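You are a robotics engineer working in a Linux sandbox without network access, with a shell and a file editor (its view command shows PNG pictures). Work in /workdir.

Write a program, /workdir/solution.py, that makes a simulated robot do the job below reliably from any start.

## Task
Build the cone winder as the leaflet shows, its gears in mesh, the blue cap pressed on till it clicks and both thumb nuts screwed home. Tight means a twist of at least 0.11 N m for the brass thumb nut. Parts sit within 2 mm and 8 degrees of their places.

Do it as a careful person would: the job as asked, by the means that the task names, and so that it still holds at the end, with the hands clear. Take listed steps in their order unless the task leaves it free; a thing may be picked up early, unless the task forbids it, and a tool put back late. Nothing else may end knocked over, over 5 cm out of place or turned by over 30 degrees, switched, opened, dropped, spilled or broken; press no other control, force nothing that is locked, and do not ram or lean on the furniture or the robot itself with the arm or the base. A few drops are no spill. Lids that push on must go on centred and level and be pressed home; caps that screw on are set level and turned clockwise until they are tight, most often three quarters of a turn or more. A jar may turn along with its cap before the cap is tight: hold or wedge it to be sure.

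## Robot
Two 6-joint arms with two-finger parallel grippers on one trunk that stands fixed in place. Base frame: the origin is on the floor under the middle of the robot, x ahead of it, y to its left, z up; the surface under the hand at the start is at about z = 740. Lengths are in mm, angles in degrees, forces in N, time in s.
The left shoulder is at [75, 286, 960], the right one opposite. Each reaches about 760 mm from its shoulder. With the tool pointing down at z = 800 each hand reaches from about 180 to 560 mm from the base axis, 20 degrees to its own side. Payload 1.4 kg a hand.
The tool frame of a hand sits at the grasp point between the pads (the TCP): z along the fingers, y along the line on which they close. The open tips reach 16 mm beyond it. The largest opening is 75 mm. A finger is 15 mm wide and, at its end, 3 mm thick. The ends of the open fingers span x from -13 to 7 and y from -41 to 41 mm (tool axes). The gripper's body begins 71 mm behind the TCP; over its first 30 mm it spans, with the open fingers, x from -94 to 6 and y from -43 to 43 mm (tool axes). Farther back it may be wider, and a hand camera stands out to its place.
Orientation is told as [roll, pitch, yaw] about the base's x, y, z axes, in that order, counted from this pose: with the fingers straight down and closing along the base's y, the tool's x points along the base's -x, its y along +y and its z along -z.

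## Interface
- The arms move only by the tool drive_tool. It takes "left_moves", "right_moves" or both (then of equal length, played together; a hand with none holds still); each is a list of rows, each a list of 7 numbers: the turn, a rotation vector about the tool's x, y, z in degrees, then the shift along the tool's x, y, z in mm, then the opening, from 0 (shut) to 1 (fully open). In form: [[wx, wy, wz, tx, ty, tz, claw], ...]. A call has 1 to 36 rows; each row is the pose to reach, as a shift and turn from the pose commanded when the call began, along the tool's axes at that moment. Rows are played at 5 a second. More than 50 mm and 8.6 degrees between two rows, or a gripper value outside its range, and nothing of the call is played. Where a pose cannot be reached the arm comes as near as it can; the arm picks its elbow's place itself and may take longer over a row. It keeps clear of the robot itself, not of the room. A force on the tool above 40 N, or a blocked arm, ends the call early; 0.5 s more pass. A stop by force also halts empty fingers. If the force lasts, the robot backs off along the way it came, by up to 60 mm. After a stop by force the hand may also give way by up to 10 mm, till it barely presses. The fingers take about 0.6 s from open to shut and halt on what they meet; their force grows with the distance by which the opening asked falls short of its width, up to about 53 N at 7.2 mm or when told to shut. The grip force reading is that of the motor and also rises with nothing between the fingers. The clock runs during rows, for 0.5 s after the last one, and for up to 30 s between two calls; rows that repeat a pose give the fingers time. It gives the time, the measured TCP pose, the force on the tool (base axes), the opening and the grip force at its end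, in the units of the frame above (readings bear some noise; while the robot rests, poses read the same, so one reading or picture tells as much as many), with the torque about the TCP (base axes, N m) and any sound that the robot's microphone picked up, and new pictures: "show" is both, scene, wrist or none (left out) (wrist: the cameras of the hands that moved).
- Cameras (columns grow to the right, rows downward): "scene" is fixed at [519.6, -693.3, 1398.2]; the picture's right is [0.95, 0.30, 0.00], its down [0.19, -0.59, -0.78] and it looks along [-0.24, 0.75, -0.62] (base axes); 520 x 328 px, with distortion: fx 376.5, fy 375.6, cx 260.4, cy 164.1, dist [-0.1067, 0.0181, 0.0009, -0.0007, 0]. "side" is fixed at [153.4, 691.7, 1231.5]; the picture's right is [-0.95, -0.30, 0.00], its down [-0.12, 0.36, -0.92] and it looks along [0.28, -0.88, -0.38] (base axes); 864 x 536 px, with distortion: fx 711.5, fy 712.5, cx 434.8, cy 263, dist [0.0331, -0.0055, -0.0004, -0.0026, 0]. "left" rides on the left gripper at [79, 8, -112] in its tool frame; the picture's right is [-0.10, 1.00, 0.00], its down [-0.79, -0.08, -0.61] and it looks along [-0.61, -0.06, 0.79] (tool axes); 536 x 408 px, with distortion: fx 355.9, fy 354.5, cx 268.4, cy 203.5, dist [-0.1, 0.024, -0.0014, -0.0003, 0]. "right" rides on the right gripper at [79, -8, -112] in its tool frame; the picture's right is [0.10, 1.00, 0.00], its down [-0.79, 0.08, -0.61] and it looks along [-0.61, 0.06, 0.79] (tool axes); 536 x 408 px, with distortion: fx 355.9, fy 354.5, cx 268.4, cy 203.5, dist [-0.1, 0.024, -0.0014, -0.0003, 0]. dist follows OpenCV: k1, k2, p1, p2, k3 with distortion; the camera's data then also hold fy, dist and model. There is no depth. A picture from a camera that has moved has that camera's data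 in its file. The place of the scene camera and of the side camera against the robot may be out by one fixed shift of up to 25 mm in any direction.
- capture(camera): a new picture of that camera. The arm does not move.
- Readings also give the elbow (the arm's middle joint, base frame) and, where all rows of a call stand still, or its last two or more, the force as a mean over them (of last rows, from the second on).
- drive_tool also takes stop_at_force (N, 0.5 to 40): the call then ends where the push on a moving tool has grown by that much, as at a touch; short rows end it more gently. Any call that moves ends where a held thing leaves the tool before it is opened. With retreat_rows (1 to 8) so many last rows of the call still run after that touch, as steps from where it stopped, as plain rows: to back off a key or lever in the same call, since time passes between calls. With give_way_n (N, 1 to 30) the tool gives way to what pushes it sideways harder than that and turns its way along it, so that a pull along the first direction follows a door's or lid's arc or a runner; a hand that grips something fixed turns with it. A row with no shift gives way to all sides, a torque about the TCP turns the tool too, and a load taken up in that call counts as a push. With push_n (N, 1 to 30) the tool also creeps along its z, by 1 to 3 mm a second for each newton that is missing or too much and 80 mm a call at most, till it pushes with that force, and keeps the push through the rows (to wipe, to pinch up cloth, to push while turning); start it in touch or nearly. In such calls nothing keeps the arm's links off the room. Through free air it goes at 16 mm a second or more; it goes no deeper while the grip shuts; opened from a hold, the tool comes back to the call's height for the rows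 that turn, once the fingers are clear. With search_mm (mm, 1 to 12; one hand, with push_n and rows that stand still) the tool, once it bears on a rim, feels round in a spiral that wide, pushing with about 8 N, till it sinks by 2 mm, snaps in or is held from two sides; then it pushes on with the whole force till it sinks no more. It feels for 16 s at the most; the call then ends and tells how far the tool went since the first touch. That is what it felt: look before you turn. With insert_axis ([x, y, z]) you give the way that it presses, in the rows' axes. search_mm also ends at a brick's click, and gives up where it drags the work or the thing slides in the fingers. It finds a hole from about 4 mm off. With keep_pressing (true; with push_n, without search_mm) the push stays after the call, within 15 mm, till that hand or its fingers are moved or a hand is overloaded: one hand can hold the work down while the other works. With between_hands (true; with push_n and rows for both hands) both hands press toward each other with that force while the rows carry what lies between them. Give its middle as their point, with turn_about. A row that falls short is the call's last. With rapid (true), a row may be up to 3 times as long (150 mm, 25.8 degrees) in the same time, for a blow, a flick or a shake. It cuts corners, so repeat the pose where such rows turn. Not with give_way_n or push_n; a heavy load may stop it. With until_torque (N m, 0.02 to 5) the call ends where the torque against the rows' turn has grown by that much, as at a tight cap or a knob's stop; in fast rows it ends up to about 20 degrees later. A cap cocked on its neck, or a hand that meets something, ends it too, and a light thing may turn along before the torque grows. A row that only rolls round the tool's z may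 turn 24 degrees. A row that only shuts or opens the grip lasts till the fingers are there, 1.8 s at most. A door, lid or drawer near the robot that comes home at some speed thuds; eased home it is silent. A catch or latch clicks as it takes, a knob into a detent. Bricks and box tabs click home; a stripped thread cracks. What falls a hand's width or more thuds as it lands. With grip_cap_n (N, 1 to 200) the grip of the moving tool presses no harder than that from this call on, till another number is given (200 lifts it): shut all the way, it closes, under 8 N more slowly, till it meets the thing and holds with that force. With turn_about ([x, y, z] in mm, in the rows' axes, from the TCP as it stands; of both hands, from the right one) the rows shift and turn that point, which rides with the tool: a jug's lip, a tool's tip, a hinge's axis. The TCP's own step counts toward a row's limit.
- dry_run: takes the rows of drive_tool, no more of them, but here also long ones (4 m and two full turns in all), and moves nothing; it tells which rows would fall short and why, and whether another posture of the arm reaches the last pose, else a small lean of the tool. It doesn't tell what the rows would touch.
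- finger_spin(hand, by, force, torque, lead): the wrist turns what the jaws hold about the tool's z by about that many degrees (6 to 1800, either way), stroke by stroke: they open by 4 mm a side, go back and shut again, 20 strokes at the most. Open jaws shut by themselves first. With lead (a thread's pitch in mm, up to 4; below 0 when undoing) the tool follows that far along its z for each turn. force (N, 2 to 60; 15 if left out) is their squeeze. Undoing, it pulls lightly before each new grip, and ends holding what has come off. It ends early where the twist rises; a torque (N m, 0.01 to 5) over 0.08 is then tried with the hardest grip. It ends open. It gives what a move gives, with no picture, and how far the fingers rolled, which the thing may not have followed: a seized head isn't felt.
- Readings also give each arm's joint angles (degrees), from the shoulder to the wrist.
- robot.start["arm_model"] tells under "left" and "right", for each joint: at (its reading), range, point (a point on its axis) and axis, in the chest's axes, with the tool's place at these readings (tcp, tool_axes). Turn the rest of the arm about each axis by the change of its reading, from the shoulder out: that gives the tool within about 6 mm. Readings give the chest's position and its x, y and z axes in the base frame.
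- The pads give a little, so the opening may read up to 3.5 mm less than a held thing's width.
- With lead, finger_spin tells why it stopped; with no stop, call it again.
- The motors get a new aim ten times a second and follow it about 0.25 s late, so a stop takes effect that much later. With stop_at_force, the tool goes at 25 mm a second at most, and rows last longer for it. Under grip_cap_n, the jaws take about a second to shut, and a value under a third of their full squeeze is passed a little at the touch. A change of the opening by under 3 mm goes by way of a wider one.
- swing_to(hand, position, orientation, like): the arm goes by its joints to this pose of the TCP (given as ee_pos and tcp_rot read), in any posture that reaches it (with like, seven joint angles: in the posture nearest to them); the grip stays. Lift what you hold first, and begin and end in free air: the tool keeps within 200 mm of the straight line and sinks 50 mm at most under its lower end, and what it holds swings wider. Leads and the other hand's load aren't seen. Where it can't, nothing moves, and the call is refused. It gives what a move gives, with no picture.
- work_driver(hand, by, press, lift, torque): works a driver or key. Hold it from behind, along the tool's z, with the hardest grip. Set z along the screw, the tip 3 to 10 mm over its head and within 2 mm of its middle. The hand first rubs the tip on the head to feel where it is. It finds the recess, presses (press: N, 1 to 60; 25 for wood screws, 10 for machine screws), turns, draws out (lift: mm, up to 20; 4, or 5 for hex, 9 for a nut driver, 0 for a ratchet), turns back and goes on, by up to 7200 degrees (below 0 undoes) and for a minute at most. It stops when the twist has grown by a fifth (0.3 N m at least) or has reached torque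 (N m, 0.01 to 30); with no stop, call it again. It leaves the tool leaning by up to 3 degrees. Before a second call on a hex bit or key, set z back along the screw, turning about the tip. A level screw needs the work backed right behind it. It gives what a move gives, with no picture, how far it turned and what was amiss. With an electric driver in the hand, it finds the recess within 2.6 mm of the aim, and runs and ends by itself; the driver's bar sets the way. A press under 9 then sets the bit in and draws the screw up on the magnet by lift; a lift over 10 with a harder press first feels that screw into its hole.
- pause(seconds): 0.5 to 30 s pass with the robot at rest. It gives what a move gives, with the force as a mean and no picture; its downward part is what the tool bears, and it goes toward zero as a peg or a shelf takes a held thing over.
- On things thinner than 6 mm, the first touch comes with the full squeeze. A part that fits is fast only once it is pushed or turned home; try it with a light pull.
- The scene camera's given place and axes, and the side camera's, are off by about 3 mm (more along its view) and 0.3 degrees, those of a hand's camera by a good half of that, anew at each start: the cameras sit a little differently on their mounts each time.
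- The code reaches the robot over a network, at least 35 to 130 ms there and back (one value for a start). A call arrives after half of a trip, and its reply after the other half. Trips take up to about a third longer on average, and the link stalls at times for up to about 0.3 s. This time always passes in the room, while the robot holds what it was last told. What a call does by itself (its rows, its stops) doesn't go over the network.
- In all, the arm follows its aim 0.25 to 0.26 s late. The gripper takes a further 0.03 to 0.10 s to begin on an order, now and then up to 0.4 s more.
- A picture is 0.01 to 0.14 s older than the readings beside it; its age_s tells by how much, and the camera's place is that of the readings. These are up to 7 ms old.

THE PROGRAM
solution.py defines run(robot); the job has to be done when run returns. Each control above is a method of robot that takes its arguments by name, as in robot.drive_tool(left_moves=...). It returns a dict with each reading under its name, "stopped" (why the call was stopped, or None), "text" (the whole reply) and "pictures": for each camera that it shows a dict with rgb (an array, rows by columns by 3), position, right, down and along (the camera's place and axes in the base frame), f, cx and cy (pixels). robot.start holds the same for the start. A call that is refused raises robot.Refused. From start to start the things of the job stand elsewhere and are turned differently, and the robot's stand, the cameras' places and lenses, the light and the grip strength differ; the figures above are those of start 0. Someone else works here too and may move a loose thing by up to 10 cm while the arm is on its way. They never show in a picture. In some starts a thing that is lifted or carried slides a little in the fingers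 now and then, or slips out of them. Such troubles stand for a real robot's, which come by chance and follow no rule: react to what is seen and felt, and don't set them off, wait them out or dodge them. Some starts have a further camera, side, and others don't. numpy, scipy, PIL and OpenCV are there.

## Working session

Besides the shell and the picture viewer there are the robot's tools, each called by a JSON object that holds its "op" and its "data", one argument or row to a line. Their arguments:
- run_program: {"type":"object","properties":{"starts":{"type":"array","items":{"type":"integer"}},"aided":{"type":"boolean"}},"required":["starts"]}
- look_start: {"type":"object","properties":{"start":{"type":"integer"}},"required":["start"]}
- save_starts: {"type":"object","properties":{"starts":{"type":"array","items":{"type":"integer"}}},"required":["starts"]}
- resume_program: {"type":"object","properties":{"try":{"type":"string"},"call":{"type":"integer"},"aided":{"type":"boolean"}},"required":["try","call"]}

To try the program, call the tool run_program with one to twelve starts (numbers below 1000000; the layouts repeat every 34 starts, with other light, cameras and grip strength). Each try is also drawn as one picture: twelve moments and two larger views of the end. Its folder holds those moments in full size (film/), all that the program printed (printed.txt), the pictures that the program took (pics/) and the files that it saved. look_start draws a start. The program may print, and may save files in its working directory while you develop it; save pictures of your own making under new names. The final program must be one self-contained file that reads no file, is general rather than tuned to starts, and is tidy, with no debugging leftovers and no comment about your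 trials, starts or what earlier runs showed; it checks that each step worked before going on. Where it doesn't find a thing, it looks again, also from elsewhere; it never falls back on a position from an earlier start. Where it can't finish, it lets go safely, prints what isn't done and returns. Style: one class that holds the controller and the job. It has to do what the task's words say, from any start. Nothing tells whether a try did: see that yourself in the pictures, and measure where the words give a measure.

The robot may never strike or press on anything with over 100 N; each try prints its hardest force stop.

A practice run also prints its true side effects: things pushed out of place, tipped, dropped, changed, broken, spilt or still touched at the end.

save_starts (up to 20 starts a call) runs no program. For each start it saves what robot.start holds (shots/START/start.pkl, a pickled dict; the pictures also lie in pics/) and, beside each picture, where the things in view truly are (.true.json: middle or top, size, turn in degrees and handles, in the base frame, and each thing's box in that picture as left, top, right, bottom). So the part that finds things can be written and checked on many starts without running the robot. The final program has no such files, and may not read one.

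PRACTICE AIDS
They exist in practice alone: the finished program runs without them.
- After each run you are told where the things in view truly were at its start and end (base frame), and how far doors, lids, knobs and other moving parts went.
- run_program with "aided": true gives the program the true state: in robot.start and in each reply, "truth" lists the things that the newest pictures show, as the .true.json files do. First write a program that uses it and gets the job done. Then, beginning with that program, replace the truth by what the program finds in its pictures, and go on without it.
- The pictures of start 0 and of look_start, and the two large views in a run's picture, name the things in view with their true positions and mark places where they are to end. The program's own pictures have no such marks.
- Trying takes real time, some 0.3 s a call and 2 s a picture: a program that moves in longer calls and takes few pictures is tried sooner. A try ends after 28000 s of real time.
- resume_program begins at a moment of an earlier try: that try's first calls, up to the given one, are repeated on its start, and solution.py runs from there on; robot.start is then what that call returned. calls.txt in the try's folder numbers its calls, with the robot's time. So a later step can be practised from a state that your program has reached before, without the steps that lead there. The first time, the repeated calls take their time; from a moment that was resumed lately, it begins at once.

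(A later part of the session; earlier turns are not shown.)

```bash
cd /workdir/dev; sed -n 1,480p src/e_job.py
```

```text
# ---------------------------------------------------------------- the job

TILTS = np.arange(0, 46, 5.0)
HEADINGS = np.arange(-126, 127, 6.0)
TILT_RANGE = (-33, 45)


class Trouble(Exception):
    """A step didn't work out."""


class WinderBuilder:
    def __init__(self, robot):
        self.robot = robot
        self.arms = [make_arm(robot.start, side) for side in ("right", "left")]
        self.base = None
        self.parts = [Record(kind=kind, pose=None, seated=False, last_place=None, handled=False, tried=[])
                      for kind in KINDS]
        self.reply = robot.start

    # ------------------------------------------------------------ moving

    def take_readings(self, reply):
        self.reply = reply
        for arm in self.arms:
            arm.joints = solve(arm, read_pose(reply, arm.side), np.array(reply[arm.side + "_joint angles"])[JOINTS])
            arm.gap = reply[arm.side + "_finger_gap"]

    def play(self, arm, commands, opening=None, **options):
        """Command the tool through poses, one a row. Returns whether a torque or the arm's reach ended the move."""
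        arm.opening = arm.opening if opening is None else opening
        path = []
        for command in commands:
            path += between(path[-1] if path else arm.command, command)
        for first in range(0, len(path), 36):
            some, back = path[first:first + 36], inverse(arm.command)
            rows = [[*turn_of(step[:3, :3]).tolist(), *step[:3, 3].tolist(), float(arm.opening / WIDEST)]
                    for step in (back @ pose for pose in some)]
            self.take_readings(self.robot.drive_tool(**{arm.side + "_moves": rows}, **options))
            stopped = self.reply["stopped"] or ""
            short = "out of reach" in self.reply["text"]
            arm.command = read_pose(self.reply, arm.side) if stopped else some[-1]
            if short and not stopped:
                arm.command = forward(arm, arm.joints + FRICTION * arm.sides + arm.sag)[0]
            if arm.held and (arm.gap < arm.held.grip.width / 2 or "left the tool" in stopped):
                part = arm.held.part
                part.pose, part.last_place, part.tried = None, self.load(arm)[:2, 3], []
                arm.sag, arm.held = arm.held.sag, None
                raise Trouble(f"the {part.kind.name} slipped out of the fingers")
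            if "torque grew" in stopped:
                return True
            if stopped:
                raise Trouble(f"the {arm.side} hand was held up")
            if short:
                return True
        return False

    def follow(self, arm, path, opening=None, touching=False, **options):
        """Move through joint readings, one a row, leading each joint by its friction and its sag."""
        leads, last = [], arm.joints
        for joints in path:
            arm.sides = np.clip(arm.sides + (joints - last) / 0.2, -1, 1)
            leads.append(joints + FRICTION * arm.sides + arm.sag)
            last = joints
        stopped = self.play(arm, forward(arm, np.array(leads))[0], opening, **options)
        if not (touching or stopped):
            arm.sag = arm.sag + np.clip(last - arm.joints, -1, 1) / 2
        return stopped

    def trace(self, arm, poses, **options):
        """Move the tool through poses, one a row."""
        return self.follow(arm, aim(arm, np.array(poses), arm.sides, np.tile(arm.joints, (len(poses), 1))), **options)

    def glide(self, arm, pose, step=10.0, **options):
        """Move the tool along a straight line, easing into its end."""
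        start = true_tool(arm)
        poses = [start, *between(start, pose, step)]
        return self.trace(arm, [*poses[1:-1], nudge(pose, offset(pose, poses[-2]) / 3), pose], **options)

    def settle(self, arm, pose, tolerance=1.2):
        """Come to a pose in free air, and try again while the arm comes to rest beside it."""
        for _ in range(3):
            self.glide(arm, pose)
            if np.linalg.norm(offset(true_tool(arm), pose)[:3] * [1, 1, 0.4]) < tolerance:
                break

    def grasp(self, arm, opening, force=200):
        """Move the fingers only."""
        self.play(arm, [arm.command], opening, grip_cap_n=force)

    def travel(self, arm, goal, opening=None):
        """Go to a pose over everything that stands in the way, and no higher."""
        for other in self.arms:
            if other is not arm and not other.parked:
                self.park(other)
        self.cross(arm, goal, opening)
        arm.parked = False

    def park(self, arm):
        self.cross(arm, hand_pose((290, 400 * arm.outward, 960), 10 * arm.outward, 0), None)
        arm.parked = True

    def cross(self, arm, goal, opening):
        start = true_tool(arm)
        gaps = [arm.gap] if opening in (None, arm.opening) else np.linspace(arm.gap, opening, 3)
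        if np.abs(offset(start, goal)).max() < 1 and len(gaps) == 1:
            return
        wanted, best = 12 if arm.calibrated else 40, None
        for stops in self.routes(arm, start, goal):
            tools = true_tool(arm, joint_path(arm, stops, 3))
            room = np.min([self.clearance(tools, gap, arm.held, floor=0) for gap in gaps], axis=0)
            route = Record(stops=stops, room=min(room.min(), wanted), at_ends=min(room[0], room[-1]))
            if best is None or route.room > best.room + (len(stops) > 2):
                best = route
            if best.room >= wanted or (len(stops) > 2 and best.room > route.at_ends - 2):
                break
        self.note("  route", len(best.stops), best.room, best.at_ends) if best.room < wanted or len(best.stops) > 2 else None
        if best.room < min(0, best.at_ends - 2):
            raise Trouble(f"the {arm.side} hand has no free way")
        rise = [*aim(arm, np.array(between(start, best.stops[0], 25)))]
        descent = [*aim(arm, np.array(between(best.stops[-1], goal, 20)))] if best.stops[-1] is not goal else []
        if len(gaps) > 1 and best.stops[0] is not start:
            self.follow(arm, rise)
            rise = rise[-1:]
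        self.follow(arm, [*rise, *joint_path(arm, best.stops)[1:], *descent], opening)
        if np.linalg.norm(offset(true_tool(arm), goal)[:3]) > 30:
            raise Trouble(f"the {arm.side} hand didn't get where it was sent")

    def routes(self, arm, start, goal):
        """Ways from over one pose to over another: the direct ones from low to high, then those round a corner."""
        for level in np.arange(min(start[2, 3], goal[2, 3]), max(start[2, 3], goal[2, 3], 1000) + 1, 15):
            first, last = (self.reachable_over(arm, pose, level) for pose in (start, goal))
            yield first, last
        corners = np.array([frame((*(far * way), 0)) @ end for far in (70, 150) for end in (last, first) for way in circle(8)])
        for corner in corners[strain(arm, corners) < 100]:
            yield first, self.reachable_over(arm, corner, 930), last

    @staticmethod
    def reachable_over(arm, pose, level):
        """The pose raised toward a level as far as the arm reaches."""
        lifts = np.linspace(level - pose[2, 3], 0, 9)
        if lifts[0] < 1:
            return pose
        poses = np.array([raised(pose, lift) for lift in lifts])
        return next(iter(poses[strain(arm, poses) < 100]), pose)

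    # ------------------------------------------------------------ room for the hand

    def standing(self, but=None):
        """The shapes and poses of all known things that rest on the table or on the base."""
        held = [arm.held.part for arm in self.arms if arm.held]
        things = [(part.kind.model, part.pose) for part in self.parts
                  if part.pose is not None and all(part is not other for other in (but, *held))]
        return things + ([(BASE.model, self.base)] if self.base is not None else [])

    def clearance(self, tools, gap, held=None, but=None, floor=30):
        """The least distance of the hand, and of what it holds, from all things, for an array of tool poses.

        For the hand's body the table counts as higher by floor. The fingers and their load may come down to it.
        """
        fingers, body = hand_points(gap)
        load = [carry(held.pose, solid.corners) for solid in held.part.kind.model.solids
                if solid.corners is not None] if held else []
        local = np.vstack([body, fingers, *load]).astype(np.float32)
        points = local @ np.swapaxes(tools[:, :3, :3], 1, 2).astype(np.float32) + tools[:, None, :3, 3].astype(np.float32)
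        heights = points[..., 2] - TABLE - np.where(np.arange(len(local)) < len(body), floor, -10)
        least = np.minimum(heights, distance_over(TRUNK, points)).min(1)
        lowest, highest = points.min((0, 1)), points.max((0, 1))
        if self.base is not None:
            least = np.minimum(least, distance_over(SURROUNDINGS, carry(inverse(self.base), points)).min(1))
        for model, pose in self.standing(but):
            if np.all((pose[:2, 3] > lowest[:2] - 130) & (pose[:2, 3] < highest[:2] + 130)):
                least = np.minimum(least, distance_to(model, carry(inverse(pose), points), lean_of(pose) < 45).min(1))
        return least

    def awkwardness(self, arm, part, pose, lift, spare):
        """A cost for each tilt and heading with which an arm may hold a part at a pose and rise from there."""
        kind = part.kind
        tools = np.array([grip_pose(kind.grip, pose, yaw, tilt) for tilt in TILTS for yaw in HEADINGS])
        cost = np.maximum(strain(arm, tools), strain(arm, frame((0, 0, lift)) @ tools) / 2)
        able = cost < 100
        if able.any():
            room = self.clearance(tools[able], kind.grip.width + spare, but=part)
            room = np.minimum(room, distance_over(kind.model, carry(inverse(pose) @ tools[able], hand_points(0)[1])).min(1))
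            eyes = (tools[able] @ arm.mount)[:, :3, 3] + [0, 0, lift]
            unseen = hidden(eyes, carry(pose, [0, 0, lift + kind.height / 2]), self.blockers(part), 5)
            cost[able] += crowding(room) + 3 * unseen
        return cost.reshape(len(TILTS), len(HEADINGS))

    def plan(self, part, seat):
        """How to take a part: straight to its seat or, if one grip can't do that, to a better place on the table."""
        plan = self.plan_mounting(part, seat) if lean_of(part.pose) < UPRIGHT else None
        return plan if plan and plan.cost < 100 else self.plan_righting(part)

    def plan_mounting(self, part, seat):
        """The cheapest way to take a part and set it on a seat with one grip, unlike those that were tried in vain."""
        kind, plans = part.kind, []
        for arm in self.arms:
            taking = self.awkwardness(arm, part, part.pose, rise_over(kind, kind.grip, part.pose) + 25, 12)
            release = raised(seat.pose, seat.drop)
            setting = self.awkwardness(arm, part, release, TABLE + seat.top + 14 - release[2, 3], 5)
            twist = yaw_of(seat.pose) - yaw_of(part.pose)
            twists = np.arange(-240, 241, 6.0) if not seat.period else twist + seat.period * np.arange(
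                -(400 // seat.period), 400 // seat.period + 1)
            firsts = HEADINGS if kind.grip.yaws is None else wrap(yaw_of(part.pose) + np.array(kind.grip.yaws))
            lasts = firsts[:, None] + twists
            for tilt, take, put in zip(TILTS, taking, setting):
                cost = (np.interp(firsts, HEADINGS, take, 200, 200)[:, None] + np.interp(lasts, HEADINGS, put, 200, 200)
                        + (np.abs(firsts[:, None]) + np.abs(lasts)) / 100 + (tilt / 30) ** 2)
                for old in part.tried:
                    alike = np.exp(-np.square((firsts[:, None] - old.first) / 25)) + np.exp(-np.square((lasts - old.last) / 25))
                    cost += (old.arm is arm) * np.exp(-np.square((tilt - old.tilt) / 12)) * alike
                row, column = np.unravel_index(np.argmin(cost), cost.shape)
                plans.append(Record(cost=cost[row, column], arm=arm, grip=kind.grip, tilt=tilt, first=firsts[row],
                                    last=lasts[row, column], mounts=True))
        return min(plans, key=lambda plan: plan.cost)

    def plan_righting(self, part):
        """The cheapest way to take a part across its axis, so that tilting the hand can stand it on its foot."""
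        kind, pose = part.kind, part.pose
        along = np.degrees(np.arctan2(pose[1, 2], pose[0, 2]))
        ways = np.array([(yaw, tilt) for yaw in (*HEADINGS, along, wrap(along + 180)) for tilt in np.arange(-35, 46, 5.0)])
        askew = np.abs(np.sin(np.radians(ways[:, 0] - along))) * np.hypot(*pose[:2, 2])
        (yaws, tilts), askew = ways[askew < 0.16].T, askew[askew < 0.16]
        plans = []
        for (height, width), below in product(kind.fall.holds, (2, 5, 8)):
            hold = Record(width=width, at=np.r_[kind.grip.at[:2], height], below=below, yaws=None)
            tools = np.array([grip_pose(hold, pose, yaw, tilt) for yaw, tilt in zip(yaws, tilts)])
            needed = tilt_of(inverse(pose) @ tools)
            left = np.abs(needed - np.clip(needed, *TILT_RANGE))
            own = np.min([distance_to(kind.model, carry(inverse(pose) @ frame((0, 0, lift)) @ tools,
                                                        np.vstack(hand_points(width + spare)))).min(1) - spare / 4
                          for lift, spare in ((0, 4), (0, 14), (10, 14), (20, 14), (35, 14))], axis=0)
            cost = (toppling(kind, left)
                    + np.interp(own, (-4, -2, 1), (200, 10, 0)) + np.square(askew / 0.1) + (8 - below) / 3
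                    + np.interp(carry(pose, hold.at)[2] - below - TABLE, (0, 3), (10, 0), 200) + (tilts / 30) ** 2
                    + crowding(self.clearance(tools, width + 12, but=part, floor=5)))
            for arm in self.arms:
                total = cost + np.maximum(strain(arm, tools), strain(arm, frame((0, 0, 50)) @ tools) / 2) + sum(
                    2 * (old.arm is arm) * np.exp(-np.square((tilts - old.tilt) / 12) - np.square((yaws - old.first) / 25))
                    for old in part.tried)
                best = np.argmin(total)
                plans.append(Record(cost=total[best], arm=arm, grip=hold, tilt=tilts[best], first=yaws[best],
                                    last=yaws[best], mounts=False))
        return min(plans, key=lambda plan: plan.cost)

    # ------------------------------------------------------------ seeing

    def calibrate_camera(self, arm, picture):
        """Find where the camera sits on the hand, from the outline of the open fingers."""
        view, outline = make_view(picture, arm.given_mount), finger_outline(arm.gap)
        best = max((fit(view, outline, np.eye(4), spread_of(1.7, 1.7, 1.7, 0.17, 0.17, 0.17), (5, 3, 2), start=frame(step))
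                    for step in box_corners(*[(-2.5, 0, 2.5)] * 3)), key=lambda result: result.support)
        arm.mount = inverse(best.pose) @ arm.given_mount
        return best.support > 0.6

    def blockers(self, but=None):
        return [planes for model, pose in self.standing(but) if model is not BASE.model or but is not BASE
                for planes in placed(model.hulls, pose)]

    def aim_view(self, view):
        """Set a view's camera where the arm's present calibration puts it."""
        view.tool = true_tool(view.arm, view.joints, view.sides)
        self.shift_view(view, view.tool)

    @staticmethod
    def shift_view(view, tool):
        view.tool, view.eye, view.blockers = tool, tool @ view.arm.mount, placed(hand_hulls(view.gap), tool)

    def look(self, arm, touching=False):
        """Take a picture. Where it shows the base, that corrects the camera's pose and, in free air, the arm's errors."""
        picture = self.robot.capture(camera=arm.side)["pictures"][arm.side]
        arm.joints = solve(arm, camera_pose(picture) @ inverse(arm.given_mount), arm.joints)
        view = make_view(picture, None)
        view.arm, view.joints, view.sides, view.gap, view.on_base = arm, arm.joints, arm.sides, arm.gap, False
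        kept = np.exp(-np.abs(arm.joints - arm.last_look).max() / 30)
        fade = np.r_[np.ones(27), np.full(6, kept)]
        arm.errors, arm.last_look = arm.errors * fade, arm.joints
        arm.spread = arm.spread * np.outer(fade, fade) + spread_of(*np.zeros(27), *LOCAL_SPREAD) * (1 - kept ** 2)
        self.aim_view(view)
        start = None
        if not arm.calibrated:
            found = search_base(view)
            if found is None or found.support < 0.55 or found.count < 50:
                return view
            if self.base is None:
                self.base = self.level_base(view, found.pose)
            start = found.pose
        self.sight_base(view, start, touching)
        return view

    @staticmethod
    def level_base(view, seen):
        """Where the base stands, given that it lies level on the table and that the camera errs mostly at the wrist."""
        wrist = carry(view.tool, [-44, 0, -200])
        return upright([*(wrist + seen[:3, :3].T @ (seen[:3, 3] - wrist))[:2], TABLE])

    def sight_base(self, view, start, touching):
        arm = view.arm
        trials = arm.errors + np.vstack([np.zeros(33), np.eye(33) * 0.01])
        tools = true_tool(arm, view.joints, view.sides, trials)
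        slope = offset(self.base, tools[0] @ inverse(tools[1:]) @ self.base).T / 0.01
        loose = spread_of(3, 3, 3, 0.6, 0.6, 0.6) if touching else spread_of(0.2, 0.2, 0.2, 0.04, 0.04, 0.04)
        spread = slope @ arm.spread @ slope.T + loose
        blockers = self.blockers(BASE)
        if arm.held:
            blockers += placed(arm.held.part.kind.model.hulls, view.tool @ arm.held.pose)
        reaches = (3, 2) if start is not None else (8, 5, 3, 2)
        result = fit(view, BASE.model, self.base, spread, reaches, blockers, start)
        if result.support < 0.55 and result.share > 0.15 and start is None:
            steps = [np.r_[step, 0, 0, 0] for step in box_corners((-4, 0, 4), (-4, 0, 4), [0])]
            result = max((fit(view, BASE.model, self.base, 4 * spread, (6, 4, 2.5, 2), blockers, nudge(self.base, step))
                          for step in steps), key=lambda result: result.count)
        view.base_fit = result
        if result.support < 0.5 or result.count < 15:
            return
        if not touching:
            gain = arm.spread @ slope.T @ np.linalg.inv(spread)
            arm.errors = arm.errors + gain @ offset(self.base, result.pose)
            arm.spread = arm.spread - gain @ (spread - result.spread) @ gain.T
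            arm.calibrated = True
        view.on_base = True
        self.shift_view(view, self.base @ inverse(result.pose) @ view.tool)

    def viewpoint(self, arm, point, height, tilt=0.0):
        """A pose whose camera has a point in the clear part of its picture, from as near to a height and tilt as it can.

        Returns its cost and the pose.
        """
        bearing = np.degrees(np.arctan2(*(np.asarray(point[:2]) - arm.points[0, :2])[::-1]))
        poses, costs = [], []
        for lean in np.arange(tilt, 41, 5):
            pose = hand_pose((0, 0, 0), np.clip(bearing, -35, 35), lean)
            eye, ray = (pose @ arm.mount)[:3, 3], pose[:3, :3] @ turn([0, -22, 0])[:, 2]
            for change in (-40, -20, 0, 20, 40, 60):
                poses.append(frame(point - ray * (height + change) / -ray[2] - eye) @ pose)
                costs.append(0.06 * (lean - tilt) + abs(change) / 30)
        poses = np.array(poses)
        costs = costs + strain(arm, poses) + 10 * np.maximum(14 - self.clearance(poses, 0), 0)
        return costs.min(), poses[np.argmin(costs)]

    def overlook(self, point, height, tilt=0.0):
        """Look down at a point with the hand that does so best."""
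        options = [(*self.viewpoint(arm, np.array(point), height, tilt), arm) for arm in self.arms]
        _, pose, arm = min(options, key=lambda option: option[0] + option[2].parked)
        self.travel(arm, pose, 0)
        return self.look(arm)

    def vantage(self, arm, tool, point, gap):
        """The pose nearest to the given one, but farther back or higher, whose camera has a point well in its picture."""
        back = turn([0, 0, heading_of(tool)])[:, 0] * -1
        steps = np.array([back * far + (0, 0, up) for far in range(0, 150, 10) for up in (0, 20, 40, 60)])
        poses = np.array([frame(step) @ tool for step in steps])
        seen = inverse(poses @ arm.mount) @ [*point, 1]
        aside = np.degrees(np.arctan2(-seen[:, 1], seen[:, 2]))
        cost = (np.linalg.norm(steps, axis=1) + 30 * np.maximum(aside - 22, 0) + 10 * strain(arm, poses)
                + 100 * np.maximum(7 - self.clearance(poses, gap, arm.held), 0))
        return poses[np.argmin(cost)]

    def survey(self, parts):
        """Look over the table with both hands till the parts have been seen from two places."""
        spots = [(0, 480, -90, 0), (1, 480, 0, 0), (1, 340, 110, -10), (0, 350, -210, -10), (0, 500, -250, 0),
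                 (0, 320, -40, -10), (1, 520, 140, 0), (1, 330, -20, -10), (0, 560, -100, 0), (1, 560, 20, 0)]
        views, sightings = [], []
        for part in parts:
            part.pose = None
        for index, x, y, tilt in spots:
            arm = self.arms[index]
            self.travel(arm, self.viewpoint(arm, np.array([x, y, TABLE]), 320, tilt)[1], 0)
            views.append(self.look(arm))
            while views and all(arm.calibrated for arm in self.arms):
                view = views.pop()
                if not view.on_base:
                    self.aim_view(view)
                kinds = {part.kind.name: part.kind for part in parts if part.pose is None}.values()
                sightings += search_table(view, kinds, self.blockers())
                self.identify(parts, sightings, 0.75)
            if all(part.pose is not None for part in parts):
                return
        if not all(arm.calibrated for arm in self.arms):
            raise Trouble("the base wasn't found")
        self.identify(parts, sightings, 0.4)

    def identify(self, parts, sightings, needed):
        """Give each part the free place that its sightings speak for most, if their scores add up to enough.

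        From afar the brass gear's hub looks like a nut, so the nuts wait for that gear.
        """
        for part in parts:
            hub_unplaced = part.kind is NUT and self.part(BRASS_GEAR).pose is None
            if part.pose is not None or (hub_unplaced and needed > 0.5):
                continue
            found = [result for result in sightings if result.kind is part.kind and self.is_free(result.pose[:3, 3])]
            groups = [[other for other in found if np.linalg.norm(offset(one.pose, other.pose)[:2]) < 10] for one in found]
            best = max(groups, key=lambda group: sum(result.score - 0.1 for result in group), default=[])
            if sum(result.score for result in best) > needed:
                pose = max(best, key=lambda result: result.score).pose
                part.pose = upright([*pose[:2, 3], TABLE], yaw_of(pose))

    def is_free(self, place):
        return all(distance_over(model, carry(inverse(pose), [[*place[:2], TABLE - 50]]))[0] > 4
                   for model, pose in self.standing())

    def locate(self, view, part, needed=0.3):
        """Find a loose part at or near its last place. Returns its pose, or None."""
        kind, blockers, stands = part.kind, self.blockers(part), lean_of(part.pose) < UPRIGHT
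        found = search_part(view, kind, part.pose[:2, 3], (25, 25), blockers) if stands else []
        priors = [part.pose] + [upright([*result.pose[:2, 3], TABLE], yaw_of(result.pose))
                                for result in found[:1] if result.score > 0.3]
        unsure, lean = 1 if view.on_base else 3, 0.3 if stands else 2
        spread = spread_of(4, 4, unsure, lean, lean, 4) + depth_spread(view, part.pose, unsure)
        best = best_fit(view, kind.model, priors, spread, (5, 3, 2, 2), blockers)
        if best.support < 0.45:
            priors = [best.pose, *(frame(step) @ part.pose for step in box_corners((-5, 0, 5), (-5, 0, 5), (-unsure, unsure)))]
            best = best_fit(view, kind.model, priors, spread, (6, 4, 2.5, 2), blockers)
        self.note("located", kind.name, best.support, offset(part.pose, best.pose), self.true_of(kind))
        if best.support < needed:
            return None
        return turn_square(view, kind, best.pose, blockers) if kind is LARGE_GEAR else best.pose

    def see_neighbours(self, view, part):
        """Correct the places of the loose parts that a view shows near a part. Returns the largest correction."""
        moved = 0.0
        for other in self.parts:
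            if other is part or other.seated or other.pose is None:
                continue
            near = np.linalg.norm(offset(part.pose, other.pose)[:2]) < 130
            if near and sight(view, other.kind.model, other.pose, self.blockers(other)).share > 0.6:
                pose = self.locate(view, other, 0.45)
                if pose is not None:
                    moved, other.pose = max(moved, np.linalg.norm(offset(other.pose, pose)[:2])), pose
        return moved

    def see_held(self, view):
        """Measure how the held part sits in the fingers, between which it may slide and swing.

        Returns how far it has moved there, or None if it isn't made out.
        """
        held, blockers = view.arm.held, self.blockers()
        prior, pad, model = view.tool @ held.pose, carry(view.tool, PAD), held.part.kind.model
        heading = heading_of(view.tool)
        spread = spread_about(prior, pad, spread_of(0.8, 0.5, 0.8, 0.6, 2, 2), heading)
        result = fit(view, model, prior, spread, (6, 4, 2.5, 2), blockers)
        self.note("held", view.arm.gap, result.support, result.count, offset(prior, result.pose), self.true_of(held.part.kind))
        if result.support < 0.85 * held.support:
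            twist = 120 / model.solids[0].count if model.solids[0].kind == "teeth" else 7
            twisted = [turned(prior, pad, yaw) for yaw in ((-twist, 0, twist) if held.part.kind.period else (0,))]
            axes = turn([0, 0, heading])
            priors = [frame(pad + axes @ [ahead, 0, -down], turn(axes[:, 1] * swing)) @ frame(-pad) @ pose
                      for pose in twisted for ahead in (-3, 3) for down in (-3, 0, 3, 6, 10, 14) for swing in (-10, 0, 10)]
            spread = spread_about(prior, pad, spread_of(3, 0.7, 3, 1.5, 6, 6), heading)
            other = best_fit(view, model, priors, spread, (6, 4, 2.5, 2), blockers)
            self.note("  wider", other.support, other.count, offset(prior, other.pose))
            result = other if other.support > result.support + 0.05 else result
        if result.support < 0.3:
            return None
        held.pose, held.support = inverse(view.tool) @ result.pose, result.support
        return np.linalg.norm(carry(result.pose @ inverse(prior), pad) - pad)

    def see_seated(self, view, part, seat):
        """Look whether a part is on its shaft, and whether it is down on its seat."""
        kind = part.kind
        lifts = np.r_[np.arange(0, 15, 3.5), TABLE + seat.top - seat.pose[2, 3]]
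        yaws = kind.yaws if len(kind.yaws) < 15 else (0,)
        droops = (0, 4, 8) if kind is CRANK else (0,)
        start = upright(seat.pose[:3, 3], yaw_of(seat.pose if part.pose is None else part.pose))
        priors = [raised(start, lift + droop / 5) @ frame(axes=turn([0, -droop, yaw]))
                  for yaw in yaws for lift in lifts for droop in droops]
        lean = 2 if kind is CRANK else 0.5
        best = best_fit(view, kind.model, priors, spread_of(0.8, 0.8, 1.5, lean, lean, 3), blockers=self.blockers(part))
        self.note("seated", kind.name, best.support, best.count, offset(seat.pose, best.pose), self.true_of(kind))
        height = best.pose[2, 3] - seat.pose[2, 3]
        part.seated = best.support > 0.35 and abs(height) < 4
        part.pose = upright(start[:3, 3] + [0, 0, 0 if part.seated else height], yaw_of(best.pose))
        if best.support <= 0.35:
            part.pose = None

    def see_square(self, gear):
        """Measure how the square of a seated gear is turned."""
        part = self.part(gear)
```

```bash
cd /workdir/dev; sed -n 480,960p src/e_job.py
```

```text
        part = self.part(gear)
        view, blockers = self.overlook(carry(part.pose, [0, 0, 35]), 170), self.blockers(part)
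        best = best_fit(view, gear.model, [part.pose @ upright(yaw=yaw) for yaw in gear.yaws],
                        spread_of(0.7, 0.7, 1, 0.3, 0.3, 3), blockers=blockers)
        part.pose = upright(part.pose[:3, 3], yaw_of(turn_square(view, gear, best.pose, blockers)))
        self.note("square", best.support, yaw_of(part.pose), self.true_of(gear))
        return yaw_of(part.pose)

    def find(self, part, seat):
        """Look for a part that isn't where it was: on its shaft, round its last place, and all over the table."""
        place = self.base[:2, 3] if part.last_place is None else part.last_place
        self.see_seated(self.overlook(seat.pose[:3, 3], 200), part, seat)
        if part.pose is None and part.handled:
            part.handled = False
            self.search_round(part, place)
        for parts in ([part], [other for other in self.parts if not other.seated]):
            if part.pose is None:
                self.survey(parts)
        if part.pose is None:
            self.search_round(part, place + (25, 25))
        if part.pose is None:
            raise Trouble(f"the {part.kind.name} wasn't found")
        if np.linalg.norm(part.pose[:2, 3] - place) > 15:
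            part.tried = []

    def search_round(self, part, place):
        """Look round a place for a part that may have fallen, and examine what seems to be it."""
        examined = []
        for step in ((0, 0), (-110, 0), (110, 0), (-50, 170), (-50, -170), (-210, 0), (70, 170), (70, -170)):
            middle = np.clip(place + step, *np.transpose(BENCH))
            view = self.overlook([*middle, TABLE], 250)
            grounds = [(middle, (130, 150), TABLE), (self.base[:2, 3], (60, 105), TABLE + PLATE)]
            sightings = search_fallen(view, part.kind, grounds, known_scene(view, self.standing()))
            self.note("sightings", [(s.pose[:3, 3].round().tolist(), round(lean_of(s.pose)), round(s.score, 2)) for s in sightings[:3]], self.true_of(part.kind))
            for sighting in [sighting for sighting in sightings if sighting.score > 0.36][:6]:
                core = carry(sighting.pose, part.kind.fall.core)
                if all(np.linalg.norm(core - other) > 25 for other in examined):
                    examined.append(core)
                    part.pose = sighting.pose
                    self.examine(part)
                    if part.pose is not None:
                        return

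    def examine(self, part):
        """Look closely, from above and at a slant, how a part rests near its supposed place, if it is there at all."""
        kind, core = part.kind, carry(part.pose, part.kind.fall.core)
        view = self.overlook(core, 170)
        grounds = [(core[:2], (35, 35), level) for level in (TABLE, TABLE + PLATE)]
        guesses = [guess for guess in search_fallen(view, kind, grounds, known_scene(view, self.standing(part)))
                   if guess.score > 0.28][:15]
        if guesses:
            part.pose = guesses[0].pose
            view = self.overlook(carry(part.pose, kind.fall.core), 130, 25)
            scene = known_scene(view, self.standing(part))
        part.pose, most = None, 0
        for guess in guesses:
            spread = guess.spread + spread_of(2, 2, 1.5, 3, 3, 3)
            check = judge(view, kind, fit(view, kind.model, guess.pose, spread, (8, 5, 3, 2), scene.hulls), scene)
            stands = lean_of(check.pose) < UPRIGHT
            evidence = (guess.evidence + check.evidence) * (1.15 if stands else 1)
            if guess.score + check.score > 0.72 and evidence > most:
                part.pose = upright([*check.pose[:2, 3], guess.level], yaw_of(check.pose)) if stands else check.pose
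                most = evidence
                self.note("  guess", check.pose[:3, 3], lean_of(guess.pose), lean_of(check.pose), guess.score, check.score, evidence)
        self.note("examined", len(guesses), part.pose is not None, self.true_of(kind))

    # ------------------------------------------------------------ taking a part

    def reach_for(self, part, seat):
        """Bring an open hand over a loose part, in a way that suits its seat. Returns the plan."""
        kind = part.kind
        for _ in range(4):
            plan = self.plan(part, seat)
            self.note("plan", kind.name, plan.arm.side, plan.tilt, plan.first, plan.last, plan.cost)
            self.note("  righting", plan.grip.at[2], plan.grip.below, lean_of(part.pose)) if not plan.mounts else None
            if plan.cost > 100:
                raise Trouble(f"no hand can take the {kind.name} to its place")
            over = raised(grip_pose(plan.grip, part.pose, plan.first, plan.tilt), rise_over(kind, plan.grip, part.pose) + 25)
            opening = min(plan.grip.width + 14, WIDEST)
            self.travel(plan.arm, self.vantage(plan.arm, over, part.pose[:3, 3], opening), opening)
            view = self.look(plan.arm)
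            before, part.last_place, part.pose = part.pose, part.pose[:2, 3], self.locate(view, part)
            if part.pose is None:
                part.tried.append(plan)
                break
            twist = wrap(yaw_of(part.pose) - yaw_of(before), seat.period) if seat.period and plan.mounts else 0.0
            moved = max(np.linalg.norm(offset(before, part.pose)[:2]), self.see_neighbours(view, part))
            if abs(twist) < 11 and moved < 8 and lean_of(inverse(before) @ part.pose) < 5:
                plan.first += twist if plan.grip.yaws else 0.0
                part.tried.append(plan)
                return plan
        raise Trouble(f"the {kind.name} isn't where it was")

    def pick(self, part, seat):
        """Take a loose part and lift it a little. Returns the plan."""
        plan, kind = self.reach_for(part, seat), part.kind
        arm, target = plan.arm, grip_pose(plan.grip, part.pose, plan.first, plan.tilt)
        self.travel(arm, raised(target, rise_over(kind, plan.grip, part.pose) + 8))
        self.glide(arm, raised(target, 2), step=8)
        self.settle(arm, target, 1.5)
        view = self.look(arm)
        found = best_fit(view, kind.model, [frame(step) @ part.pose for step in 2.5 * np.c_[[(0, 0), *circle(4)], np.zeros(5)]],
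                         spread_of(2, 2, 0.7, 0.2, 0.2, 2) + depth_spread(view, part.pose, 1.5), (6, 4, 2.5, 2),
                         self.blockers(part))
        self.note("at grip", found.support, offset(view.tool, grip_pose(plan.grip, found.pose, plan.first, plan.tilt)))
        if found.support < 0.25:
            raise Trouble(f"the {kind.name} isn't between the fingers")
        part.pose = found.pose
        self.grasp(arm, 0)
        arm.held = Record(part=part, grip=plan.grip, pose=squeezed(inverse(view.tool) @ part.pose, plan.grip),
                          support=found.support, sag=arm.sag)
        self.settle(arm, raised(true_tool(arm), 20), 4)
        part.handled, slid = True, self.see_held(self.look(arm))
        if slid is None or slid > 4:
            raise Trouble(f"the {kind.name} slid in the fingers")
        return plan

    # ------------------------------------------------------------ setting a part

    @staticmethod
    def load(arm):
        """The pose of the part that an arm holds."""
        return true_tool(arm) @ arm.held.pose

    @staticmethod
    def tool_at(arm, pose, height=None):
        """The tool's pose that holds its part at a pose, or over it at a height above the table."""
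        return raised(pose, 0 if height is None else TABLE + height - pose[2, 3]) @ inverse(arm.held.pose)

    def bring(self, plan, seat):
        """Carry the held part over its seat. Returns the pose there that suits the hand best."""
        arm, goal = plan.arm, seat.pose
        twist = wrap(plan.last - heading_of(self.tool_at(arm, goal)))
        goal = goal @ upright(yaw=twist - wrap(twist, seat.period) if seat.period else twist)
        over = self.tool_at(arm, goal, seat.top + 14)
        vantage = self.vantage(arm, over, [goal[0, 3] + 25, goal[1, 3], TABLE + PLATE], arm.gap)
        if np.linalg.norm(offset(over, vantage)[:3]) > 35:
            self.travel(arm, vantage)
            self.see_held(self.look(arm))
        self.travel(arm, over)
        if self.see_held(self.look(arm)) is None and self.see_held(self.look(arm)) is None:
            raise Trouble(f"the {arm.held.part.kind.name} can't be made out in the fingers")
        return goal

    def lower(self, arm, goal, height, step=6.0, **options):
        """Move the held part along the upright through a pose to a height. Returns the height that it reached."""
        start = self.load(arm)[2, 3] - TABLE
        levels = np.linspace(start, height, int(abs(height - start) / step) + 2)
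        self.trace(arm, [self.tool_at(arm, goal, level) for level in (*levels[1:-1], (levels[-2] + 2 * height) / 3, height)],
                   touching=True, **options)
        self.note("  lowered to", height, offset(raised(goal, TABLE + height - goal[2, 3]), self.load(arm)), self.reply[arm.side + "_force"], arm.gap)
        return self.load(arm)[2, 3] - TABLE

    def push(self, arm, goal, height, step=6.0):
        """Lower the held part to a height, and aim deeper while friction holds it up. Returns the height that it reached."""
        for deeper in (1, 7, 14):
            reached = self.lower(arm, goal, height - deeper, step)
            if reached < height + 1.5:
                break
        return reached

    def find_hole(self, arm, goal, top, catch=2.2, depth=7.0, twists=(0,)):
        """Feel for a tip with the held part's hole. After each miss, slide across where the tip is then most likely.

        Returns the goal with the twist at which the part went on.
        """
        spots = table_grid((0, 0), (6, 6), 0.5) * [1, 1, 0]
        near = np.exp(-np.square(spots[:, None] - spots).sum(2) / (catch ** 2 + 2))
        odds = np.outer([0.25 if twist else 1 for twist in twists], (1 + np.square(spots).sum(1) / 8) ** -2.5)
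        outward = turn([0, 0, heading_of(true_tool(arm))])[:, 0]
        skid = np.clip((tilt_of(true_tool(arm)) - 15) / 4, 0, 7)
        for attempt in range(10 + 2 * len(twists)):
            row, column = np.unravel_index(np.argmax(odds @ near), odds.shape)
            drag, twisted = (7 - skid) * (attempt > 0), goal @ upright(yaw=twists[row])
            aimed = frame(spots[column] - outward * (0.2 * skid + 0.35 * drag)) @ twisted
            self.settle(arm, self.tool_at(arm, aimed, top + 4), 1.5)
            self.trace(arm, [self.tool_at(arm, aimed, top + height) for height in (1, -1.5, -2.5)], touching=True)
            first = offset(goal, self.load(arm))[:2]
            self.trace(arm, [self.tool_at(arm, frame(outward * drag * share) @ aimed, top - reach)
                             for share, reach in zip(np.linspace(0, 1, 6), (5, 7, 8, 9, 9, 9))], touching=True)
            last, sunk = offset(goal, self.load(arm))[:2], TABLE + top - self.load(arm)[2, 3]
            self.note("  hole", attempt, twists[row], first, last, sunk)
            if 1 < sunk < depth / 2:
                self.trace(arm, [self.tool_at(arm, frame((*(last + 2.5 * step), 0)) @ twisted, top - 12)
                                 for step in (*circle(8), np.zeros(2))], touching=True)
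                last, sunk = offset(goal, self.load(arm))[:2], TABLE + top - self.load(arm)[2, 3]
                self.note("  rubbed", last, sunk)
            if sunk > depth / 2 and np.linalg.norm(last) < 6:
                return twisted
            if sunk < -8:
                break
            way = np.linspace(first, last, 8)
            odds[row] *= 1 - 0.85 * np.exp(-np.square(np.square(spots[:, None, :2] - way).sum(2).min(1) / catch ** 2))
            self.lower(arm, aimed, top + 8)
            if attempt % 2:
                self.see_held(self.look(arm))
        raise Trouble(f"the {arm.held.part.kind.name} didn't find its place")

    def let_go(self, arm, pose, spare=9):
        """Open the fingers round a part that is to rest at a pose, and rise clear of it."""
        held, part = arm.held, arm.held.part
        arm.held, part.pose, part.last_place = None, pose, pose[:2, 3]
        self.grasp(arm, min(held.grip.width + spare, WIDEST))
        arm.sag = held.sag
        self.glide(arm, raised(true_tool(arm), rise_over(part.kind, held.grip, pose) + 12))

    def set_down(self, arm):
        """Put the held part on a free spot of the table nearby, as upright as the hand can tilt it."""
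        held, part, now = arm.held, arm.held.part, self.load(arm)
        kind, options = part.kind, []
        spots = np.r_[[[*now[:2, 3], TABLE]], table_grid(self.base[:2, 3] - (75, 15), (135, 225), 30)]
        bearings = np.degrees(np.arctan2(*(spots[:, :2] - arm.points[0, :2]).T[::-1]))
        headings = np.r_[np.full(len(spots), heading_of(true_tool(arm))), bearings, bearings - 60, bearings + 60]
        needed = tilt_of(inverse(held.pose))
        for tilt in {np.clip(needed, TILT_RANGE[0] + margin, TILT_RANGE[1] - margin) for margin in (-9, -5, 0, 4, 8, 14, 25)}:
            axes = (hand_pose((0, 0, 0), 0, tilt) @ held.pose)[:3, :3]
            resting, left = frame((0, 0, -lowest_point(kind.model, axes)), axes), abs(needed - tilt)
            goals = np.array([upright(spot, heading) @ resting for spot, heading in zip([*spots] * 4, headings)])
            tools = goals @ inverse(held.pose)
            cost = (np.linalg.norm(goals[:, :2, 3] - now[:2, 3], axis=1) / 40 + np.abs(headings - headings[0]) / 60
                    + toppling(kind, left) + strain(arm, tools) + strain(arm, frame((0, 0, 40)) @ tools) / 2
                    + crowding(self.clearance(frame((0, 0, 10)) @ tools, arm.gap + 20, held, floor=5) - 10))
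            if left > kind.fall.tips_at:
                again = np.array([hand_pose(tool[:3, 3], heading, TILT_RANGE[int(needed < 0)])
                                  for tool, heading in zip(frame((0, 0, 15)) @ tools, headings)])
                cost += np.minimum(strain(arm, again) + crowding(self.clearance(again, WIDEST, floor=0) - 10), 30)
            options.append((cost.min(), goals[np.argmin(cost)]))
        cost, goal = min(options, key=lambda option: option[0])
        self.note("set down", goal[:3, 3], needed, lean_of(goal), heading_of(self.tool_at(arm, goal)), cost)
        if np.abs(offset(raised(goal, now[2, 3] - goal[2, 3]), now)).max() > 3 or now[2, 3] > goal[2, 3] + 30:
            self.travel(arm, self.tool_at(arm, raised(goal, 25)))
            self.see_held(self.look(arm))
            axes = (self.load(arm) if lean_of(goal) > UPRIGHT else goal)[:3, :3]
            goal = frame((*goal[:2, 3], TABLE - lowest_point(kind.model, axes)), axes)
        self.lower(arm, goal, goal[2, 3] - TABLE - 5)
        self.let_go(arm, goal, 20)
        if lean_of(goal) > UPRIGHT / 2:
            self.examine(part)

    def seat(self, shaft, height, yaw=0.0, period=0, drop=0.0):
        """A place on a shaft. period is the turn after which a part fits again, drop how far above it may be let go."""
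        return Record(pose=self.base @ upright((*shaft.at, height), yaw), period=period, top=shaft.top, drop=drop)

    def part(self, kind):
        return next(part for part in self.parts if part.kind is kind)

    def free_hands(self):
        """After a mishap, set down what is held and rise clear of the work."""
        for arm in self.arms:
            if arm.held:
                self.set_down(arm)
            elif not arm.parked:
                self.grasp(arm, min(max(arm.opening, arm.gap + 9, 25), WIDEST))
                self.glide(arm, self.reachable_over(arm, true_tool(arm), true_tool(arm)[2, 3] + 40))
                if "robot's body" in self.reply["text"]:
                    self.glide(arm, frame((60, 0, 15)) @ true_tool(arm))

    def persist(self, action, tries):
        """Do something, and begin again with free hands after a mishap."""
        for attempt in range(tries):
            try:
                if attempt:
                    self.free_hands()
                return action()
            except Trouble as trouble:
                self.note("TROUBLE", trouble)
                last = trouble
        raise last

    def mount(self, part, seat, setter):
        """Take a part to its seat, set it there, and look that it sits."""
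        def attempt():
            if part.pose is None:
                self.find(part, seat)
            if not part.seated:
                plan = self.pick(part, seat)
                if not plan.mounts:
                    raise Trouble(f"the {part.kind.name} has to be stood up first")
                self.let_go(plan.arm, setter(plan.arm, self.bring(plan, seat), seat))
                self.travel(plan.arm, self.vantage(plan.arm, true_tool(plan.arm), seat.pose[:3, 3], plan.arm.gap))
                self.see_seated(self.look(plan.arm), part, seat)
            if not part.seated:
                raise Trouble(f"the {part.kind.name} doesn't sit on its seat")

        self.persist(attempt, 12)

    # ------------------------------------------------------------ ways to set a part; each returns where it is to rest

    def slide_on(self, arm, goal, seat):
        """Lower a part along its shaft as far as the palm allows, in a grip so light that it can right itself."""
        self.find_hole(arm, goal, seat.top)
        heights = goal[2, 3] - TABLE + np.arange(0, seat.drop + 1, 2.0)
        body = hand_points(0)[1]
        room = [distance_over(BASE.model, carry(inverse(self.base) @ self.tool_at(arm, goal, height), body)).min()
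                for height in heights]
        if self.push(arm, goal, seat.top - 16) > seat.top - 10:
            raise Trouble(f"the {arm.held.part.kind.name} didn't go onto its shaft")
        self.grasp(arm, 0, 10)
        self.lower(arm, goal, next(iter(heights[np.array(room) > 6]), heights[-1]), 8)
        return goal

    def mesh(self, arm, goal, seat):
        """Lower a gear with its teeth between those of the gear that is there."""
        kind = arm.held.part.kind
        other = self.part(SMALL_GEAR if kind is BRASS_GEAR else BRASS_GEAR)
        count, other_count = kind.model.solids[0].count, other.kind.model.solids[0].count
        toward = np.degrees(np.arctan2(*(other.pose - goal)[1::-1, 3]))
        meshing = toward - (180 - (toward + 180 - yaw_of(other.pose)) * other_count) / count
        twist = wrap(meshing - yaw_of(goal), 360 / count)
        self.find_hole(arm, goal @ upright(yaw=twist), seat.top)
        self.grasp(arm, 0, 20)
        for share in (0, 1 / 3, -1 / 3, 1 / 6, -1 / 6, 1 / 2, 0, 1 / 4, -1 / 4):
            aimed = goal @ upright(yaw=twist + share * 360 / count)
            self.lower(arm, aimed, GEAR_SEAT + 13)
            if self.push(arm, aimed, GEAR_SEAT + 2, 3) < GEAR_SEAT + 5:
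                goal = goal if kind is LARGE_GEAR else aimed
                self.lower(arm, goal, GEAR_SEAT - 1)
                return goal
        raise Trouble(f"the {kind.name} didn't mesh")

    def set_on_square(self, arm, goal, seat):
        """Lower a part with a square hole onto a gear's square."""
        crank = arm.held.part.kind is CRANK
        top = GEAR_SEAT + (LARGE_GEAR if crank else SMALL_GEAR).height
        self.settle(arm, self.tool_at(arm, goal, seat.top + 5), 2.0)
        self.lower(arm, goal, top + 6)
        self.see_held(self.look(arm))
        goal = self.find_hole(arm, goal, top, 1.5, twists=(0, 5, -5))
        if self.push(arm, goal, SQUARE_SEAT) > SQUARE_SEAT + 5:
            raise Trouble(f"the {arm.held.part.kind.name} didn't go onto its square")
        if crank:
            goal = upright(goal[:3, 3], yaw_of(self.base) - 90)
            self.lower(arm, goal, SQUARE_SEAT)
        return goal

    def press_on(self, arm, goal, seat):
        """Push the cap down its shaft, harder and harder till it clicks."""
        self.find_hole(arm, goal, seat.top, depth=5)
        for depth in (12, 20, 28, 36, 46):
            reached = self.lower(arm, goal, CAP_SEAT - depth)
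            if "snap" in self.reply["text"]:
                self.lower(arm, goal, reached - 2, 20)
                return goal
        raise Trouble("the blue cap didn't click")

    def set_on_tip(self, arm, goal, seat):
        """Set a nut on the plain tip of a shaft."""
        self.find_hole(arm, goal, seat.top, depth=4)
        self.lower(arm, goal, goal[2, 3] - TABLE)
        return goal

    def set_on_tab(self, arm, goal, seat):
        goal = self.find_hole(arm, goal, seat.top, 1.5, twists=(0, 5, -5))
        if self.push(arm, goal, PLATE - 1) > PLATE + 6:
            raise Trouble("the yarn guide didn't go onto its tab")
        self.lower(arm, goal, PLATE)
        return goal

    # ------------------------------------------------------------ screwing a nut home

    def turning_room(self, part):
        """The arm and tilt with which a hand turns farthest round a nut, and the headings between which it does."""
        options = []
        for arm in self.arms:
            costs = np.maximum(self.awkwardness(arm, part, part.pose, 20, 10),
                               self.awkwardness(arm, part, raised(part.pose, -7), 0, 10))
            for tilt, cost in zip(TILTS, costs):
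                options += [(min(HEADINGS[last] - HEADINGS[first], 138) / 10 - cost[first:last + 1].max() - tilt / 20,
                             arm, tilt, HEADINGS[last], HEADINGS[first])
                            for first in range(len(HEADINGS)) for last in range(first + 6, min(first + 24, len(HEADINGS)))]
        return max(options, key=lambda option: option[0])[1:]

    def swing(self, arm, part, tilt, heading, sink=0.0, **options):
        """Turn the hand round a nut to a heading. Returns whether the torque that was asked for ended it."""
        start = heading_of(true_tool(arm))
        shares = np.linspace(0, 1, int(abs(heading - start) / 7.7) + 2)[1:]
        return self.trace(arm, [grip_pose(NUT.grip, raised(part.pose, -sink * share), start + (heading - start) * share, tilt)
                                for share in shares], **options)

    def clear_heading(self, arm, part, tilt, headings):
        """The first of the headings from which the camera of a hand round a nut sees the most of it."""
        eyes = np.array([grip_pose(NUT.grip, part.pose, heading, tilt) @ arm.mount for heading in headings])[:, :3, 3]
        rim = carry(part.pose, np.c_[0.7 * NUT.grip.width * circle(8), np.full(8, NUT.height)])
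        return headings[np.argmin(sum(hidden(eyes, point, self.blockers(part)) for point in rim))]

    def screw_home(self, part, home):
        """Turn a nut stroke by stroke, and watch it sink, till it has stood firm at its home height more than once."""
        arm, tilt, first, last = self.turning_room(part)
        watch = self.clear_heading(arm, part, tilt, np.arange(first, last - 1, -6))
        self.note("turning", arm.side, tilt, first, last, watch)
        opening, lead, firm, heights = NUT.grip.width + 10, PITCH * (first - last) / 360, 0, []
        self.travel(arm, raised(grip_pose(NUT.grip, part.pose, watch, tilt), 25), opening)
        self.settle(arm, grip_pose(NUT.grip, part.pose, watch, tilt), 2.0)
        while True:
            found = fit(self.look(arm), NUT.model, part.pose, spread_of(0.5, 0.5, 1.5, 0.3, 0.3, 1), (4, 3, 2), self.blockers(part))
            height = found.pose[2, 3] - home if found.support > 0.3 else max(part.pose[2, 3] - home - lead, 0)
            part.pose = raised(part.pose, home + height - part.pose[2, 3])
            heights.append(height)
            self.note("  nut", found.support, offset(raised(part.pose, -height), found.pose)[:3], self.true_of(NUT))
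            if firm >= (2 if height < 0.4 else 4):
                break
            if len(heights) > 10 and heights[-11] - height < 0.6:
                raise Trouble("a thumb nut doesn't go down its thread")
            if watch != first:
                self.swing(arm, part, tilt, first)
            self.grasp(arm, 0, 30 if height < 2 else 18)
            stopped = self.swing(arm, part, tilt, last, lead + 3 * (height > 6.5), touching=True,
                                 **({"until_torque": 0.22} if height < 2 else {}))
            firm = firm + 1 if stopped else 0
            self.grasp(arm, opening)
            self.swing(arm, part, tilt, watch)
        self.glide(arm, raised(true_tool(arm), 25))

    # ------------------------------------------------------------ the steps of the leaflet

    def note(self, *things):
        pass

    def begin(self):
        for arm in self.arms:
            self.calibrate_camera(arm, self.robot.start["pictures"][arm.side])
        self.survey(self.parts)

    def mount_on_square(self, kind, gear, shaft, yaw):
        """Mount a part on a gear's square, turned as near to a yaw as the square allows."""
        yaw += wrap(self.persist(lambda: self.see_square(gear), 3) - yaw, 90)
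        self.mount(self.part(kind), self.seat(shaft, SQUARE_SEAT, yaw, kind.period), self.set_on_square)

    def mount_nut(self, shaft):
        seat = self.seat(shaft, shaft.top - 4.1)
        part = min((part for part in self.parts if part.kind is NUT and not part.seated),
                   key=lambda part: np.inf if part.pose is None else self.plan(part, seat).cost)
        self.mount(part, seat, self.set_on_tip)
        self.persist(lambda: self.screw_home(part, TABLE + shaft.top - 11.4), 3)

    def steps(self):
        def simply(kind, setter, *seat, **details):
            return lambda: self.mount(self.part(kind), self.seat(*seat, **details), setter)

        return {"small gear": simply(SMALL_GEAR, self.slide_on, SPINDLE, GEAR_SEAT, drop=36),
                "brass gear": simply(BRASS_GEAR, self.mesh, MIDDLE_SHAFT, GEAR_SEAT, period=20),
                "large gear": simply(LARGE_GEAR, self.mesh, LEFT_SHAFT, GEAR_SEAT, period=90),
                "crank": lambda: self.mount_on_square(CRANK, LARGE_GEAR, LEFT_SHAFT, -90),
                "blue cap": simply(CAP, self.press_on, MIDDLE_SHAFT, CAP_SEAT),
                "cone plate": lambda: self.mount_on_square(CONE_PLATE, SMALL_GEAR, SPINDLE, 0),
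                "cone": simply(CONE, self.slide_on, SPINDLE, CONE_SEAT),
                "nut over the crank": lambda: self.mount_nut(LEFT_SHAFT),
                "nut over the cone": lambda: self.mount_nut(SPINDLE),
                "yarn guide": simply(GUIDE, self.set_on_tab, TAB, PLATE, yaw=90, period=180)}

    def build(self):
        """Take the steps in their order, and leave the hands clear of the work."""
        steps = self.steps()
        try:
            self.begin()
            for name in list(steps):
                steps[name]()
                del steps[name]
        except (Trouble, self.robot.Refused) as trouble:
            print(f"Stopped, as {trouble}. Not done: {', '.join(steps)}.")
        try:
            self.persist(self.withdraw, 3)
        except (Trouble, self.robot.Refused) as trouble:
            print(f"The hands aren't back at rest, as {trouble}.")

    def withdraw(self):
        for arm in self.arms:
            if not arm.parked:
                if arm.held:
                    self.set_down(arm)
                self.park(arm)


def run(robot):
    WinderBuilder(robot).build()
```

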